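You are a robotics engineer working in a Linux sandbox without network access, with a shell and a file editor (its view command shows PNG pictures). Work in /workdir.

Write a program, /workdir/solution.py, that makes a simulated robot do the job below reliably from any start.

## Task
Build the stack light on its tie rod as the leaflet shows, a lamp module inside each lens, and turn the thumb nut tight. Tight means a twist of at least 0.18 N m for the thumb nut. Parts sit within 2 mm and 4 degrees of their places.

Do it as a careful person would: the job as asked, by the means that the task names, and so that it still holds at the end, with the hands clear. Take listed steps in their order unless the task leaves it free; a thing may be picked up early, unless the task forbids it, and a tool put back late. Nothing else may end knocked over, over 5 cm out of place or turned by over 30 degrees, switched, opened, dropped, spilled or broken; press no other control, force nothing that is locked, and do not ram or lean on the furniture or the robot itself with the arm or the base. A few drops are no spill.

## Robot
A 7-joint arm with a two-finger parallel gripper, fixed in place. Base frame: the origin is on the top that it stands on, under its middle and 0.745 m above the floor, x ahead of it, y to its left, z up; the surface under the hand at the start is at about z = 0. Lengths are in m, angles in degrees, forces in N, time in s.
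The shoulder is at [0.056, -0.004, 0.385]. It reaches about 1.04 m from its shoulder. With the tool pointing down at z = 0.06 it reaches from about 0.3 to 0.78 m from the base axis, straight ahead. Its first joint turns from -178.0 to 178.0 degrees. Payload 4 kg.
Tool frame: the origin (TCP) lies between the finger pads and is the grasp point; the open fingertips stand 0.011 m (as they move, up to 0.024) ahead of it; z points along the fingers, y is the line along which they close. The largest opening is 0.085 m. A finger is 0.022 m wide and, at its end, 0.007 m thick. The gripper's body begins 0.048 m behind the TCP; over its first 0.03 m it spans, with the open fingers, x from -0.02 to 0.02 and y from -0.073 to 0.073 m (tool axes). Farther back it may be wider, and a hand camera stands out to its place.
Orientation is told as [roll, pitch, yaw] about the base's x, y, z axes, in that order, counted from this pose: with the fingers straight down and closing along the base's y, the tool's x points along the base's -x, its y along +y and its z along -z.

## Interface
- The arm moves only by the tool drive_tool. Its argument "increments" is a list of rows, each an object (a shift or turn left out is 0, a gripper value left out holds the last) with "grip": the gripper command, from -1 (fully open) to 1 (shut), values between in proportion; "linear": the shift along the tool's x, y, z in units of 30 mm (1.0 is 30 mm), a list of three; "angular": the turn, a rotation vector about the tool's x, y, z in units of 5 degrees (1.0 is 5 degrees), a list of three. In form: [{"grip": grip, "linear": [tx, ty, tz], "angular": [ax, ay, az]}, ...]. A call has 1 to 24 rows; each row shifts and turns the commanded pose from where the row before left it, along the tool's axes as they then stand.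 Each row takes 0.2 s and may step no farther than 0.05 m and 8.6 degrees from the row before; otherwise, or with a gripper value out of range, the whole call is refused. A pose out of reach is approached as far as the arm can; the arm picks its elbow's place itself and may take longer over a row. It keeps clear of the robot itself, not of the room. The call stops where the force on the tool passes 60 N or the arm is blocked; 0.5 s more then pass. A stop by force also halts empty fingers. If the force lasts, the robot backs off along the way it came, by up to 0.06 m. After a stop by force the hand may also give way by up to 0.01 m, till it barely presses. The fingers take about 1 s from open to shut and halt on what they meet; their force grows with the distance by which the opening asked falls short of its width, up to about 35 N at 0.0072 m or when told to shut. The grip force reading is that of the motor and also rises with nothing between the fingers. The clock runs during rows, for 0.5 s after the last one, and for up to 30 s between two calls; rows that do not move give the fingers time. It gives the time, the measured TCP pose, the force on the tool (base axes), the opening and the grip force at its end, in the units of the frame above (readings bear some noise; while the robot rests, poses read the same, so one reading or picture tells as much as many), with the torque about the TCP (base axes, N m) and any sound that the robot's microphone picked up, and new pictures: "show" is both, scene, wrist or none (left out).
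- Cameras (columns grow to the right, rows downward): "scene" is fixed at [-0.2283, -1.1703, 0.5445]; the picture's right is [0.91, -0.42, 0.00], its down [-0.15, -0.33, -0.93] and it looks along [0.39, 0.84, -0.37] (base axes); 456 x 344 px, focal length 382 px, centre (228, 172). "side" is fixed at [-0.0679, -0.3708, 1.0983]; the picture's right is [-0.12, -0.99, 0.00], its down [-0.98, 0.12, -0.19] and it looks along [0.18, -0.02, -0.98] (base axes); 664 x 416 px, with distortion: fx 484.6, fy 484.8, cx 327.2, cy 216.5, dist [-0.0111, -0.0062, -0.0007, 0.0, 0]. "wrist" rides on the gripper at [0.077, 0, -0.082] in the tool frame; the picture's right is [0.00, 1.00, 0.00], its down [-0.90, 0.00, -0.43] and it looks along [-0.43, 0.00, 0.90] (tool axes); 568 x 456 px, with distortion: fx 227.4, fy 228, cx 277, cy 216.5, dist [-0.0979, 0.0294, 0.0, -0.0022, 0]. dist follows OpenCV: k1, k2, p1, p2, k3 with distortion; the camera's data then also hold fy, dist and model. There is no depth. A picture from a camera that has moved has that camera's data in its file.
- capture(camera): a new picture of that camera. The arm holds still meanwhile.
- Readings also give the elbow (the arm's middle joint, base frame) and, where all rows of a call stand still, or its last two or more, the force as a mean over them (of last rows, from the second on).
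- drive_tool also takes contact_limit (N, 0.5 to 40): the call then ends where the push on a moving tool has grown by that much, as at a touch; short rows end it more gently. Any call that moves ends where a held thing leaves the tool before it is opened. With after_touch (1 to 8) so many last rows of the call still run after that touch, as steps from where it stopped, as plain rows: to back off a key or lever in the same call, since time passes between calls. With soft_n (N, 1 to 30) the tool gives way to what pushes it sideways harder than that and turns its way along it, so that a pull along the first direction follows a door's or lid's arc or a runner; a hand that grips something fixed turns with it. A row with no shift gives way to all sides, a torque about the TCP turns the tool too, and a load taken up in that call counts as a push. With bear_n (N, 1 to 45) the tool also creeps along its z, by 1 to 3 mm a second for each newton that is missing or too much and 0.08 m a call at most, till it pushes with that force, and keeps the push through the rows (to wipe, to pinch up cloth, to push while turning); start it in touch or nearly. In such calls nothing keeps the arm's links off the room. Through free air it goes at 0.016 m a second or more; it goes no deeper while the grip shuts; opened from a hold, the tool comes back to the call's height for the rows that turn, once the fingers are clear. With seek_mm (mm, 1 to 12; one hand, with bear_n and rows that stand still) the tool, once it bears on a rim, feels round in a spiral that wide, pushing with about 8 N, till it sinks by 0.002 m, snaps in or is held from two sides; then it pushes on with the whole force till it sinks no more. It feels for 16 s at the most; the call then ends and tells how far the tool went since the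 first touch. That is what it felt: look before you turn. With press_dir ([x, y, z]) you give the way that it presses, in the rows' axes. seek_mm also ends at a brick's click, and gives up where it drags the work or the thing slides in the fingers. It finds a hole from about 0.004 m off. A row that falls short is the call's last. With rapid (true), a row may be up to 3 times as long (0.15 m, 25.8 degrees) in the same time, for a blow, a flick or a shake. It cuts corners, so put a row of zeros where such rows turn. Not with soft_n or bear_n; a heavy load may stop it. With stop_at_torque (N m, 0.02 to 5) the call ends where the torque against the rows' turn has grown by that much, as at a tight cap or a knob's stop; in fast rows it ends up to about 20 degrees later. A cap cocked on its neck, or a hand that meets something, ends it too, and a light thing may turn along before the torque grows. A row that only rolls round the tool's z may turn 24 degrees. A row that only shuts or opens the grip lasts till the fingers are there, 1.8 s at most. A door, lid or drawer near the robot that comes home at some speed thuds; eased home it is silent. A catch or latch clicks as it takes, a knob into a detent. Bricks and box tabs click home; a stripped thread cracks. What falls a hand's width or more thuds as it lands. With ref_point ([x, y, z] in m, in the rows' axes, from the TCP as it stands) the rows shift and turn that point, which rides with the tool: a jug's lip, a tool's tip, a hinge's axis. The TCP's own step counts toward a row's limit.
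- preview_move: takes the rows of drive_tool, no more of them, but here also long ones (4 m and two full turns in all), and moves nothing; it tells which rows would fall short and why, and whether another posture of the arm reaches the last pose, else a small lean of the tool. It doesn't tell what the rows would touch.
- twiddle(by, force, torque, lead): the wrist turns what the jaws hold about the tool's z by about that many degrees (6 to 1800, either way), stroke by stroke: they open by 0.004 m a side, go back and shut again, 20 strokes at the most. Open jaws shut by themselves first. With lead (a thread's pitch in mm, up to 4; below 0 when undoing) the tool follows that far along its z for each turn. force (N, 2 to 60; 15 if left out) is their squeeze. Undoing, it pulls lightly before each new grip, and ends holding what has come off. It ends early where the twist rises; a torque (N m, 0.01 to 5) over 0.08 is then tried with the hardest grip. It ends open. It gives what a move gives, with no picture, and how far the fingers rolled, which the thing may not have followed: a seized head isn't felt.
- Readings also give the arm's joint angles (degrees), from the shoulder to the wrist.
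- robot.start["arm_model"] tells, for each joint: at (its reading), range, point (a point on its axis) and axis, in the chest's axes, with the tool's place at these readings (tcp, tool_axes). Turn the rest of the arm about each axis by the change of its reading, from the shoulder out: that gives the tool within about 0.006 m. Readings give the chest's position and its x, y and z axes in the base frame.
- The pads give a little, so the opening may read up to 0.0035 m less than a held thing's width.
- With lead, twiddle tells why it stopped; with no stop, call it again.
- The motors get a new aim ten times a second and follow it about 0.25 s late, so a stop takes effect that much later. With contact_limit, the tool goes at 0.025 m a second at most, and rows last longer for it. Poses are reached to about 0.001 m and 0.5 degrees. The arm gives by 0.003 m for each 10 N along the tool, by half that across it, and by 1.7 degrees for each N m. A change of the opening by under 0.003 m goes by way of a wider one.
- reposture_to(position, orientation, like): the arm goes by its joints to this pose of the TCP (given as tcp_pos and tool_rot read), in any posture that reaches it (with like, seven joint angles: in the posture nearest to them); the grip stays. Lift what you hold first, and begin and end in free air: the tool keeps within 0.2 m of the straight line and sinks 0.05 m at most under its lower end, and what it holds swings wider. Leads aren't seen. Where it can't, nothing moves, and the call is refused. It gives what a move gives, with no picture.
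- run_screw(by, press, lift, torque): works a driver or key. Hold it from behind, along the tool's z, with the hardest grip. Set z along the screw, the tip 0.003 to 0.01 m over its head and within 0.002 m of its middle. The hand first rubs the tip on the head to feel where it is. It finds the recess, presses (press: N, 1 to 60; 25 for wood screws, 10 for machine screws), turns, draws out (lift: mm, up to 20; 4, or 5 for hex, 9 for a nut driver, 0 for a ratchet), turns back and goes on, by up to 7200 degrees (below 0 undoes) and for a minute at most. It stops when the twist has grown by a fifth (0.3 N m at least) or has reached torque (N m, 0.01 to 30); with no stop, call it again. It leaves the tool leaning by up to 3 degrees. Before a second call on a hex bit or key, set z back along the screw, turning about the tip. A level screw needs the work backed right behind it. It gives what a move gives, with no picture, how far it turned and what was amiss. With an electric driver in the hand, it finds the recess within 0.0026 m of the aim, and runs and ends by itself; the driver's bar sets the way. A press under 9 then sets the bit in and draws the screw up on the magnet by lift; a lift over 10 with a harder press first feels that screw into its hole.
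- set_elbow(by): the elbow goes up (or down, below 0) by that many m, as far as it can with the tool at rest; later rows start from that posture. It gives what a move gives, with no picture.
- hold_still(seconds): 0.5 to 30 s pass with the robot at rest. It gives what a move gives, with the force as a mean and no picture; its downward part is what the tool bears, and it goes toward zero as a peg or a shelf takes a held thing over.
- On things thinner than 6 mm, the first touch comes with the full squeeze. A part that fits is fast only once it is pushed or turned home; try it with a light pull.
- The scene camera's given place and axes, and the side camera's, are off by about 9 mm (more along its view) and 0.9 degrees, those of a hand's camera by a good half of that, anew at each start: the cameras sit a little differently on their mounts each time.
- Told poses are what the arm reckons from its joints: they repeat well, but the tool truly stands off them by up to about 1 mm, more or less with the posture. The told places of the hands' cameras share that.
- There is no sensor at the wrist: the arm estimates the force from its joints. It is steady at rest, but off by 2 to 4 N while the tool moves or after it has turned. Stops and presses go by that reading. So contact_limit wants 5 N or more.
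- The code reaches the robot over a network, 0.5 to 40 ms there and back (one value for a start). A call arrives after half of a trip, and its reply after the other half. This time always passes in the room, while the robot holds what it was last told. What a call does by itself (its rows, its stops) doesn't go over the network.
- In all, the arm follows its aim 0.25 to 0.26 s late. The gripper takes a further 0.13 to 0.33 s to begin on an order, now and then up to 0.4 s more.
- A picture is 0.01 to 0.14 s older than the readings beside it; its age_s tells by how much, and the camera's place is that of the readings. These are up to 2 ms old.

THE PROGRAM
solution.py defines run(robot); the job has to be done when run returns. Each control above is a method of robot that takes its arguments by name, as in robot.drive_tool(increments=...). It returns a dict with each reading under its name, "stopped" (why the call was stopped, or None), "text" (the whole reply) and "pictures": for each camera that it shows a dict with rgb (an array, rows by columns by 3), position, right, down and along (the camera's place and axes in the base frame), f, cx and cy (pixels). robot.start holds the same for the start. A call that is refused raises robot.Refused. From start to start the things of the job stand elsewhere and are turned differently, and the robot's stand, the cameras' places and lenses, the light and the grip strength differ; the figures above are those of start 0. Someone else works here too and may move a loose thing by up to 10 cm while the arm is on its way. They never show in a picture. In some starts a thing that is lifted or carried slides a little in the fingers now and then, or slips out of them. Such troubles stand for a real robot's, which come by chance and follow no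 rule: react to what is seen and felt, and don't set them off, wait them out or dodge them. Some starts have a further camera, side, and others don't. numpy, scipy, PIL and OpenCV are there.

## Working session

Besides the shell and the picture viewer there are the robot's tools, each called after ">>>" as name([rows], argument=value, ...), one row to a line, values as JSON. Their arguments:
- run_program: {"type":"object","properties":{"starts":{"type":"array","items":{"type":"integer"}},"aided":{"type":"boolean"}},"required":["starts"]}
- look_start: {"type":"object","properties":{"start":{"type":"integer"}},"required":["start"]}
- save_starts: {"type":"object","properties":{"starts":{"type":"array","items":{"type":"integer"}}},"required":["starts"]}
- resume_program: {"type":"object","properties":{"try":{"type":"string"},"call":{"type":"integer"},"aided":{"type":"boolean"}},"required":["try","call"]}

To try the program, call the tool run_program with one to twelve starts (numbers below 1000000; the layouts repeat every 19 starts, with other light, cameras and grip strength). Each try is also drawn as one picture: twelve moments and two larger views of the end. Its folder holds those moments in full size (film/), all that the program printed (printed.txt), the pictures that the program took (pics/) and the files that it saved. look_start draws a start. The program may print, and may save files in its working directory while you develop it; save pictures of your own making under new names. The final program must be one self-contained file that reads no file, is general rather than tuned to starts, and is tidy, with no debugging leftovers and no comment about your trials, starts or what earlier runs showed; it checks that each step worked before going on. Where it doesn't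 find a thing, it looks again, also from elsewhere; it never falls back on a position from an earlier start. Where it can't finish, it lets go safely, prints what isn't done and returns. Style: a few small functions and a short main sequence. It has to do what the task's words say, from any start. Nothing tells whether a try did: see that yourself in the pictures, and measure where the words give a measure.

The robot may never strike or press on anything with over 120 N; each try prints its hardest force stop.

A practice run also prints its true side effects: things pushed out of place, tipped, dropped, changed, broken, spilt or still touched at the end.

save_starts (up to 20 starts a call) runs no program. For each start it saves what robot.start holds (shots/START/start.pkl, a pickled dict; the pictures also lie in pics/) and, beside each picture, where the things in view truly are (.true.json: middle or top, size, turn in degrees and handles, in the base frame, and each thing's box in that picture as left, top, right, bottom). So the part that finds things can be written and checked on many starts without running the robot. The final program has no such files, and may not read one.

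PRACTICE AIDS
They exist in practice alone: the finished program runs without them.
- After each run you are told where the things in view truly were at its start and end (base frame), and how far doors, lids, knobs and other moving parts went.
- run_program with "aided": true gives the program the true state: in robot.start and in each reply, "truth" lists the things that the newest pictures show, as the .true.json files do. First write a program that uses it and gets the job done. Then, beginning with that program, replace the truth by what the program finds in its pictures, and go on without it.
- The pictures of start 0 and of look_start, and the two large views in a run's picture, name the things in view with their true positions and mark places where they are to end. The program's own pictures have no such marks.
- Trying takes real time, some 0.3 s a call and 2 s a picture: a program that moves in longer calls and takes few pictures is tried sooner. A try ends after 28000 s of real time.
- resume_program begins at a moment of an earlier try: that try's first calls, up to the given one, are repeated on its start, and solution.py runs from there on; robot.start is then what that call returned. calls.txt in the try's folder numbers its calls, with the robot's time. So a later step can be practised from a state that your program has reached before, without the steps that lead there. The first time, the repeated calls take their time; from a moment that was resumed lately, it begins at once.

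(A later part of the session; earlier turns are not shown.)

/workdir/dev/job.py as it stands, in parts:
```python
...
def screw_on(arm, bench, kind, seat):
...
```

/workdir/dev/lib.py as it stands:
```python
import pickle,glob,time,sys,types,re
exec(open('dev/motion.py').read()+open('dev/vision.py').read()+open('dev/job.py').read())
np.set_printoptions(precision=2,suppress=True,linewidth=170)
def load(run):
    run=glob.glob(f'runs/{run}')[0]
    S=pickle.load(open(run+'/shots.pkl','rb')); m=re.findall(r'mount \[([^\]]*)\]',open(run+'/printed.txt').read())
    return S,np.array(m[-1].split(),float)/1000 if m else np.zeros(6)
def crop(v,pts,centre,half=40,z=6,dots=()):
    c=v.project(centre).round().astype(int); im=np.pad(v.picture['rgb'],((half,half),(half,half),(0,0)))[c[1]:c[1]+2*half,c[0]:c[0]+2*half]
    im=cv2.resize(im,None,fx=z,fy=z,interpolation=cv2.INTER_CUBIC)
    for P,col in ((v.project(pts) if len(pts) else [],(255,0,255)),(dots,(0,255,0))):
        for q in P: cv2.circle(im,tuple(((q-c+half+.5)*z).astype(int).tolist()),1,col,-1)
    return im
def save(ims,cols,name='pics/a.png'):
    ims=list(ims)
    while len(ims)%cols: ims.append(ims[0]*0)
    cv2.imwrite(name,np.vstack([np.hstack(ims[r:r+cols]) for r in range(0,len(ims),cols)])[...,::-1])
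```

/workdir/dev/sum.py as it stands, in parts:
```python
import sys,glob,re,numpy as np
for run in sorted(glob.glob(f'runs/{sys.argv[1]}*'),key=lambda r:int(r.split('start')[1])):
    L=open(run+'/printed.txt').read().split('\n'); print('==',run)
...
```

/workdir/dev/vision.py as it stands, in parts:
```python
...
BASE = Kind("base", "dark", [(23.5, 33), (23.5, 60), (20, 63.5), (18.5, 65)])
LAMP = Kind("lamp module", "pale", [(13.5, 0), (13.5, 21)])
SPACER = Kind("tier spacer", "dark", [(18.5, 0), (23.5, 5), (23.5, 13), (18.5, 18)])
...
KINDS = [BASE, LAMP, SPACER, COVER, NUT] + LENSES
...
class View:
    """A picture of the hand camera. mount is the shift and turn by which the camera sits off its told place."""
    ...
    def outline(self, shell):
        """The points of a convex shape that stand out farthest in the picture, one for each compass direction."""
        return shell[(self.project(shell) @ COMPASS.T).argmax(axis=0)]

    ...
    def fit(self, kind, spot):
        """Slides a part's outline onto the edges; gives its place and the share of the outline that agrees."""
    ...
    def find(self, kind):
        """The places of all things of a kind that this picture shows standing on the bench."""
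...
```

View /workdir/pics/a.png

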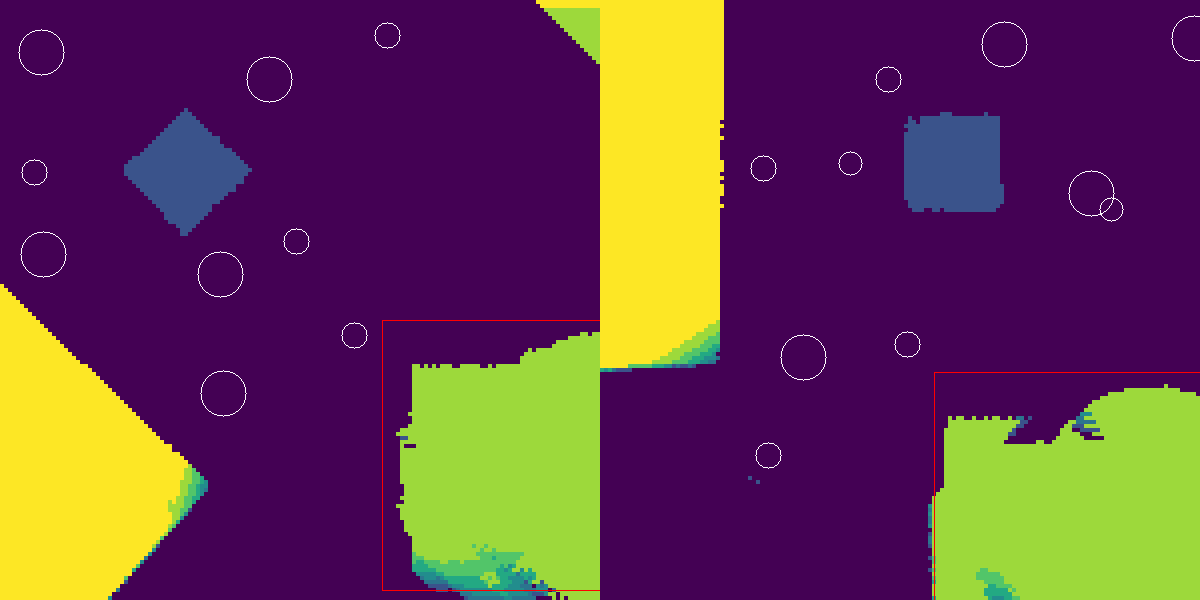

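```bash
cd /workdir; grep -h -B1 REFUSED runs/025_start8/printed.txt | grep -o "q\[.*\]" | tr '\n' ' '; echo; grep -h -B1 REFUSED runs/025_start[147]/printed.txt | grep -o "q\[.*\]" | tr '\n' ' '; echo; for s in 1 2 3 4 5 6 7 8; do grep -E "^#[0-9]+ (stack|survey|set_down|screw_on/(pick|set))" runs/025_start$s/printed.txt | grep -o "^#[0-9]*\|q\[.*\]" | paste - - | tr -d 'q[]' | awk '{a=$4<0?-$4:$4; if(a>m && NF==8){m=a;l=$0}} END{print l}'; done; for s in 2 3 6 8; do grep -B1 -A9 "^twiddle [it]" runs/025_start$s/printed.txt | cut -c1-420; done | grep -v "^ *$" | head -24
```

```text
q[73 20 -8 134 -117 -61 28] q[74 20 -9 134 -118 -62 28] q[77 20 -6 133 -118 -61 30] q[61 22 -25 133 -116 -68 26] q[77 20 -5 134 -118 -61 29] q[77 20 -5 134 -118 -61 29] q[74 20 -8 134 -118 -62 28] q[76 20 -6 134 -118 -61 30] q[77 20 -5 133 -119 -61 30] q[68 21 -16 133 -117 -65 27] q[77 20 -5 134 -118 -61 29] q[77 20 -5 134 -118 -61 29] q[77 20 -6 134 -119 -61 29] q[76 20 -6 134 -118 -61 30] q[78 20 -4 134 -119 -61 30] 
q[79 19 -8 137 -96 -51 32] q[77 20 -11 133 -121 -65 27] q[79 22 -22 133 -97 -58 33] q[82 24 -11 127 -129 -70 26] q[85 25 -8 124 -99 -51 42] q[82 24 -14 126 -98 -54 39] q[83 24 -14 126 -98 -54 39] q[82 25 -14 126 -98 -54 39] q[79 25 -18 126 -98 -56 39] q[82 24 -14 126 -98 -54 39] q[82 24 -14 126 -98 -54 39] q[82 25 -14 126 -98 -54 40] q[83 25 -14 126 -98 -54 39] q[82 24 -14 126 -98 -54 39] q[82 24 -14 126 -98 -54 39] 
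28 18 8 137 115 -60 -28	#21
-49 18 6 138 -88 -42 32	#30
-122 19 14 136 119 -64 -26	#25
34 18 -4 136 120 -58 -30	#16
-102 19 11 137 109 -59 -29	#21
-60 20 13 134 132 -70 -22	#25
21 18 9 137 121 -63 -26	#21
1 18 -8 138 135 -63 -25	#18
#415 screw_on t833.6 p[245.9 -484.9 251.7] F[-1.8 0.2 -0.8] o38.3 g0 q[-52 38 29 86 -20 61 -37] STOP {'fingers rolled': '547.0', 'strokes': '6'} T[-0.11, -0.3, 0.13]
twiddle it turns too hard, or the strokes slip, at about 0.19 N m 2.2
#416 screw_on/view PIC 61 [('thumb nut', [0.246, -0.485, 0.23], 0)]
#417 screw_on/grip t835.0 p[245.9 -484.9 251.7] F[-2.0 0.2 -0.8] o25.2 g23 q[-52 38 29 86 -20 61 -37]   
#418 screw_on t840.1 p[245.9 -484.5 251.6] F[-3.0 -1.4 -0.7] o25.6 g23 q[-40 44 52 86 -36 67 -116]   
#419 screw_on/grip t841.4 p[245.9 -484.6 251.6] F[-2.6 -1.7 -0.7] o38.9 g0 q[-40 44 52 86 -36 67 -116]   
#420 screw_on/view PIC 62 [('thumb nut', [0.246, -0.485, 0.23], 0)]
#421 rise/line t842.5 p[245.4 -485.1 300.1] F[-1.9 -2.1 -1.8] o38.3 g0 q[-39 41 54 82 -33 74 -119]   
#403 screw_on t812.9 p[95.7 -484.5 248.3] F[1.4 1.0 -0.7] o39.3 g0 q[-65 36 32 92 -20 59 -32] STOP {'fingers rolled': '547.0', 'strokes': '6'} T[-0.36, 0.46, -0.22]
twiddle it turns too hard, or the strokes slip, at about 0.22 N m -1.2
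#404 screw_on/view PIC 62 [('tier spacer', [0.096, -0.484, 0.175], 180), ('top cover', [0.096, -0.484, 0.215], 0), ('thumb nut', [0.096, -0.485, 0.23], 0)]
#405 screw_on/grip t814.4 p[95.7 -484.5 248.4] F[1.4 1.1 -0.7] o25.3 g26 q[-65 36 32 92 -20 59 -32]   
#406 screw_on t819.5 p[96.3 -484.8 247.1] F[3.3 1.4 -1.4] o26.0 g25 q[-52 43 56 93 -37 66 -109]   
#407 screw_on/grip t820.6 p[95.4 -484.4 248.2] F[1.9 2.1 -1.5] o38.7 g0 q[-52 43 56 93 -37 66 -110]   
#408 screw_on/view PIC 63 [('tier spacer', [0.096, -0.484, 0.175], 180), ('top cover', [0.096, -0.484, 0.215], 0), ('thumb nut', [0.096, -0.485, 0.23], 0)]
#409 rise/line t821.6 p[95.9 -484.4 300.3] F[0.3 1.1 -0.6] o38.7 g0 q[-51 39 59 88 -33 73 -113]   
#381 screw_on t780.8 p[481.0 -133.7 249.9] F[1.6 1.2 -0.2] o39.6 g0 q[-2 29 23 102 -14 52 -51] STOP {'fingers rolled': '547.0', 'strokes': '6'} T[-0.22, 0.32, -0.11]
twiddle it turns too hard, or the strokes slip, at about 0.20 N m 0.0
#382 screw_on/view PIC 56 [('top cover', [0.482, -0.134, 0.215], 0), ('thumb nut', [0.482, -0.134, 0.23], 0)]
#383 screw_on/grip t782.2 p[481.0 -133.7 249.8] F[1.9 0.9 0.3] o25.2 g21 q[-2 29 23 102 -14 52 -51]   
#384 screw_on t787.3 p[481.0 -133.5 249.8] F[3.3 1.7 2.7] o25.7 g20 q[14 34 48 102 -29 57 -129]   
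#385 screw_on/grip t788.4 p[481.0 -133.5 249.7] F[3.4 1.8 2.9] o38.9 g0 q[14 34 48 102 -29 57 -129]   
#386 screw_on/view PIC 57 [('top cover', [0.482, -0.134, 0.215], 0), ('thumb nut', [0.482, -0.134, 0.23], 0)]
#387 rise/line t789.6 p[480.9 -133.8 300.4] F[3.1 1.0 4.2] o38.9 g0 q[16 30 51 98 -25 64 -132]   
```

```bash
cd /workdir; python3 - <<'E'
exec(open('dev/lib.py').read())
ims=[]
for s in (2,3,4,5,6,8):
    S,m=load(f'025_start{s}')
    T=open(f'runs/025_start{s}/printed.txt').read()
    print(s,[[ (t['yaw'],t['centre'][2]) for t in p['truth'] if 'nut' in t['name']] for p in S[-3:]],[p['tool_rot'][2] for p in S[-2:]], re.findall(r"rolled': '([\d.]*)', 'strokes': '(\d*)",T), re.findall(r'screw_on(?:/grip)? t.* o([\d.]*) g(\d+)',T)[-3:], max(map(int,re.findall(r' g(\d+) ',T))))
    ims.append(cv2.resize(S[-1]['rgb'][200:340,200:360],None,fx=2.4,fy=2.4,interpolation=cv2.INTER_CUBIC))
print([t for t in S[-1]['truth'] if 'nut' in t['name']])
save(ims,3)
E
```

```text
2 [[(117.0, 0.253)], [(43.0, 0.23)], [(7.0, 0.23)]] [57.5, -34.5] [('920.0', '6'), ('720.0', '5'), ('547.0', '6')] [('25.2', '23'), ('25.6', '23'), ('38.9', '0')] 23
3 [[(-28.0, 0.253)], [(-117.0, 0.23)], [(-170.0, 0.23)]] [45.2, -47.1] [('930.0', '6'), ('720.0', '5'), ('547.0', '6')] [('25.3', '26'), ('26.0', '25'), ('38.7', '0')] 26
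4 [[(120.0, 0.253)], [(-1.0, 0.23)], [(-69.0, 0.23)]] [164.0, 72.0] [('940.0', '6'), ('720.0', '5'), ('568.0', '7')] [('25.2', '44'), ('25.6', '44'), ('38.4', '0')] 44
5 [[(-165.0, 0.253)], [(80.0, 0.23)], [(13.0, 0.23)]] [35.5, -56.4] [('920.0', '6'), ('720.0', '5'), ('593.0', '6')] [('25.2', '44'), ('25.5', '44'), ('38.3', '0')] 44
6 [[(131.0, 0.253)], [(53.0, 0.23)], [(15.0, 0.23)]] [97.9, 5.9] [('930.0', '6'), ('720.0', '5'), ('547.0', '6')] [('25.2', '21'), ('25.7', '20'), ('38.9', '0')] 21
8 [[(172.0, 0.253)], [(55.0, 0.23)], [(8.0, 0.23)]] [129.5, 37.7] [('960.0', '6'), ('720.0', '5'), ('540.0', '6'), ('17.0', '2')] [('25.2', '34'), ('26.0', '34'), ('38.4', '0')] 34
[{'name': 'thumb nut', 'centre': [0.335, 0.196, 0.23], 'size': [0.026, 0.026, 0.014], 'yaw': 8.0, 'tilt': 0, 'foot_top_z': [0.223, 0.237]}]
```

View /workdir/pics/a.png

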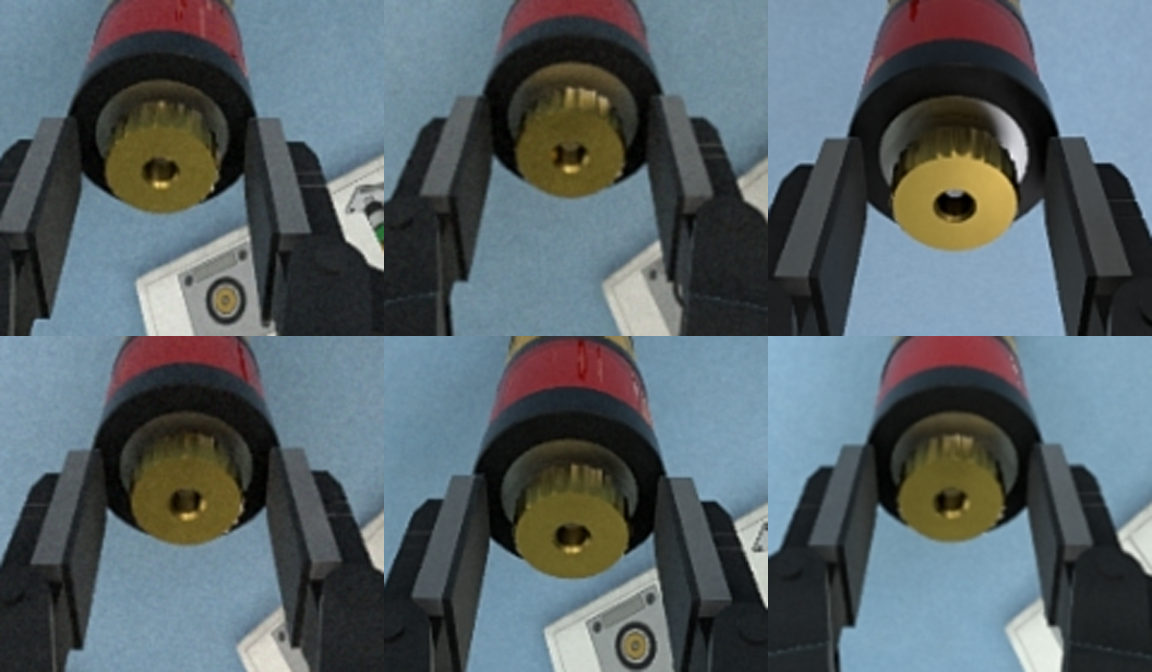

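```bash
cd /workdir
cat > dev/v5.py <<'E'
exec(open('dev/lib.py').read())
ims=[]
for run in sorted(glob.glob(f'runs/{sys.argv[1]}*')):
    S,m=load(run[5:]); n=0; ag=[]
    for i,p in enumerate(S):
        if p['tcp_pos'][2]<0.29: continue
        v=View(p,m)
        for k in KINDS[1:]:
            for s in v.find(k):
                d=[(np.linalg.norm((t['centre']-s)[:2]),t['name']) for t in p['truth']]; n+=1
                if min(d)[0]>0.005 or min(d)[1]!=k.name:
                    print(run,i,k.name,s,min(d),v.fit(k,s)[1].round(2),v.bloat.round(2)); ims.append(crop(v,v.outline(k.shell+s),s+k.middle,30,4))
                else: ag.append(v.fit(k,s)[1])
    print(run,n,np.percentile(ag,[5,25,50]))
    last={}
    for i,p in enumerate(S):
        for t in p['truth']:
            c=np.array(t['centre'])
            if c[2]<0.04:
                L=last.setdefault(t['name'],[])
                if not any(np.linalg.norm(c-q)<0.003 for q in L):
                    L.append(c)
                    if len(L)>{'lamp module':4,'tier spacer':3}.get(t['name'],1): print('   new place',p['tag'],t['name'],t['centre'],t['tilt'])
if ims: save(ims[:20],5)
E
python3 dev/v5.py 025
```

```text
runs/025_start1 0 thumb nut [ 0.36 -0.17  0.  ] (np.float64(0.36829256112285713), 'thumb nut') 0.7 0.08
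runs/025_start1 106 [0.56 0.8  0.86]
   new place 22 survey/look_around/view conveyor roller [0.234, 0.008, 0.018] 0
   new place 22 survey/look_around/view conveyor roller [0.286, 0.008, 0.018] 0
   new place 32 survey/look_around/view conveyor roller [0.338, 0.008, 0.018] 0
   new place 110 view white lens [0.112, 0.604, 0.016] 0
   new place 211 stack/pick/view conveyor roller [0.39, 0.008, 0.018] 0
   new place 351 view tier spacer [0.1, 0.463, 0.009] 0
   new place 406 view lamp module [0.1, 0.464, 0.011] 0
   new place 482 view lamp module [0.104, 0.463, 0.011] 0
runs/025_start2 1 lamp module [ 0.35 -0.38  0.  ] (np.float64(0.0006680180786821486), 'thumb nut') 0.71 -1.52
runs/025_start2 10 tier spacer [ 0.28 -0.66  0.  ] (np.float64(0.00752158662095522), 'lamp module') 0.52 -1.4
runs/025_start2 116 [0.6  0.85 0.89]
   new place 34 survey/look_around/view conveyor roller [0.234, -0.942, 0.018] 0
   new place 34 survey/look_around/view conveyor roller [0.286, -0.942, 0.018] 0
   new place 170 stack/pick/view conveyor roller [0.338, -0.942, 0.018] 0
   new place 170 stack/pick/view conveyor roller [0.39, -0.942, 0.018] 0
   new place 223 view lamp module [0.249, -0.34, 0.011] 0
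runs/025_start3 0 tier spacer [ 0.02 -0.57  0.  ] (np.float64(0.010164314849294857), 'yellow lens') 0.61 0.13
runs/025_start3 7 tier spacer [-0.13 -0.67  0.  ] (np.float64(0.01481687211445562), 'red lens') 0.63 0.24
runs/025_start3 126 [0.69 0.84 0.88]
   new place 17 survey/look_around/view conveyor roller [0.188, -0.942, 0.018] 0
   new place 42 survey/look_around/view conveyor roller [0.032, -0.942, 0.018] 0
   new place 42 survey/look_around/view conveyor roller [0.084, -0.942, 0.018] 0
   new place 244 stack/pick/view conveyor roller [0.136, -0.942, 0.018] 0
   new place 263 view tier spacer [0.136, -0.656, 0.009] 180
   new place 360 view thumb nut [0.065, -0.745, 0.007] 0
   new place 387 screw_on/pick/view thumb nut [0.005, -0.616, 0.007] 0
runs/025_start4 0 white lens [0.17 0.45 0.  ] (np.float64(0.0007647670763007151), 'red lens') 0.86 0.14
runs/025_start4 4 tier spacer [0.08 0.53 0.  ] (np.float64(0.010835258306082804), 'yellow lens') 0.66 0.48
runs/025_start4 7 tier spacer [0.36 0.02 0.  ] (np.float64(0.01318531743893537), 'green lens') 0.61 0.68
runs/025_start4 23 thumb nut [ 0.36 -0.27  0.  ] (np.float64(0.18120242042442933), 'conveyor roller') 0.64 0.07
runs/025_start4 37 tier spacer [0.17 0.47 0.  ] (np.float64(0.01313982266044955), 'red lens') 0.65 0.43
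runs/025_start4 121 [0.66 0.83 0.9 ]
   new place 20 survey/look_around/view conveyor roller [0.234, -0.092, 0.018] 0
   new place 20 survey/look_around/view conveyor roller [0.286, -0.092, 0.018] 0
   new place 34 survey/look_around/view conveyor roller [0.338, -0.092, 0.018] 0
   new place 127 stack/pick/view conveyor roller [0.39, -0.092, 0.018] 0
   new place 270 view tier spacer [0.293, 0.508, 0.009] 0
   new place 327 view lamp module [0.289, 0.508, 0.011] 0
runs/025_start5 3 tier spacer [ 0.2  -0.82  0.  ] (np.float64(0.013968597136278979), 'red lens') 0.66 0.52
runs/025_start5 5 tier spacer [ 0.08 -0.66  0.  ] (np.float64(0.013428084549854094), 'yellow lens') 0.64 0.48
runs/025_start5 6 tier spacer [ 0.42 -0.63  0.  ] (np.float64(0.014158066796300548), 'green lens') 0.61 0.4
runs/025_start5 8 green lens [ 0.41 -0.63  0.  ] (np.float64(0.005841042619568404), 'green lens') 0.51 0.22
runs/025_start5 11 tier spacer [ 0.07 -0.65  0.  ] (np.float64(0.009938364444646377), 'yellow lens') 0.53 0.89
runs/025_start5 15 tier spacer [ 0.07 -0.65  0.  ] (np.float64(0.013218638881624363), 'yellow lens') 0.63 0.42
runs/025_start5 16 tier spacer [ 0.07 -0.65  0.  ] (np.float64(0.01297861789283917), 'yellow lens') 0.63 0.41
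runs/025_start5 26 tier spacer [ 0.07 -0.66  0.  ] (np.float64(0.013370887983901488), 'yellow lens') 0.65 0.3
runs/025_start5 122 [0.65 0.82 0.86]
   new place 36 survey/look_around/view conveyor roller [0.234, -0.942, 0.018] 0
   new place 36 survey/look_around/view conveyor roller [0.286, -0.942, 0.018] 0
   new place 52 stack/pick/view conveyor roller [0.338, -0.942, 0.018] 0
   new place 52 stack/pick/view conveyor roller [0.39, -0.942, 0.018] 0
   new place 71 view lamp module [0.384, -0.512, 0.011] 0
runs/025_start6 7 tier spacer [ 0.58 -0.35  0.  ] (np.float64(0.017052106712348282), 'yellow lens') 0.61 0.63
runs/025_start6 8 tier spacer [ 0.58 -0.34  0.  ] (np.float64(0.012145502332386869), 'yellow lens') 0.67 0.53
runs/025_start6 9 lamp module [ 0.48 -0.26  0.  ] (np.float64(0.0010413444028063515), 'thumb nut') 0.76 -0.53
runs/025_start6 16 tier spacer [ 0.58 -0.34  0.  ] (np.float64(0.009888437797122852), 'yellow lens') 0.66 0.6
runs/025_start6 25 thumb nut [ 1.01 -0.51  0.  ] (np.float64(0.18356973697463305), 'conveyor roller') 0.6 0.11
runs/025_start6 123 [0.74 0.89 0.92]
   new place 42 survey/look_around/view conveyor roller [0.796, -0.465, 0.018] 0
   new place 42 survey/look_around/view conveyor roller [0.833, -0.429, 0.018] 0
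   new place 137 stack/pick/view conveyor roller [0.87, -0.392, 0.018] 0
   new place 137 stack/pick/view conveyor roller [0.907, -0.355, 0.018] 0
   new place 294 view lamp module [0.457, 0.024, 0.011] 0
runs/025_start7 4 tier spacer [0.35 0.64 0.  ] (np.float64(0.012613627026323812), 'red lens') 0.64 0.42
runs/025_start7 5 tier spacer [ 0.4   0.56 -0.  ] (np.float64(0.012280902805855011), 'white lens') 0.58 0.71
runs/025_start7 6 tier spacer [0.35 0.64 0.  ] (np.float64(0.015146843968310111), 'red lens') 0.63 0.47
runs/025_start7 26 tier spacer [0.36 0.64 0.  ] (np.float64(0.016680680270292653), 'red lens') 0.59 0.5
runs/025_start7 109 [0.61 0.84 0.89]
   new place 38 survey/look_around/view conveyor roller [0.607, 0.726, 0.018] 0
   new place 38 survey/look_around/view conveyor roller [0.57, 0.762, 0.018] 0
   new place 118 stack/pick/view conveyor roller [0.533, 0.799, 0.018] 0
   new place 118 stack/pick/view conveyor roller [0.496, 0.836, 0.018] 0
runs/025_start8 0 thumb nut [0.29 0.04 0.  ] (np.float64(0.025339337486877785), 'yellow lens') 0.5 -1.52
runs/025_start8 10 tier spacer [0.53 0.36 0.  ] (np.float64(0.015426631377041033), 'red lens') 0.63 0.43
runs/025_start8 22 thumb nut [0.97 0.31 0.  ] (np.float64(0.18256124061139592), 'conveyor roller') 0.64 -0.03
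runs/025_start8 84 [0.56 0.87 0.92]
   new place 44 survey/look_around/view conveyor roller [0.792, 0.132, 0.018] 0
   new place 44 survey/look_around/view conveyor roller [0.792, 0.236, 0.018] 0
   new place 167 stack/pick/view conveyor roller [0.792, 0.288, 0.018] 0
   new place 167 stack/pick/view conveyor roller [0.792, 0.34, 0.018] 0
   new place 333 view tier spacer [0.48, 0.199, 0.009] 0
```

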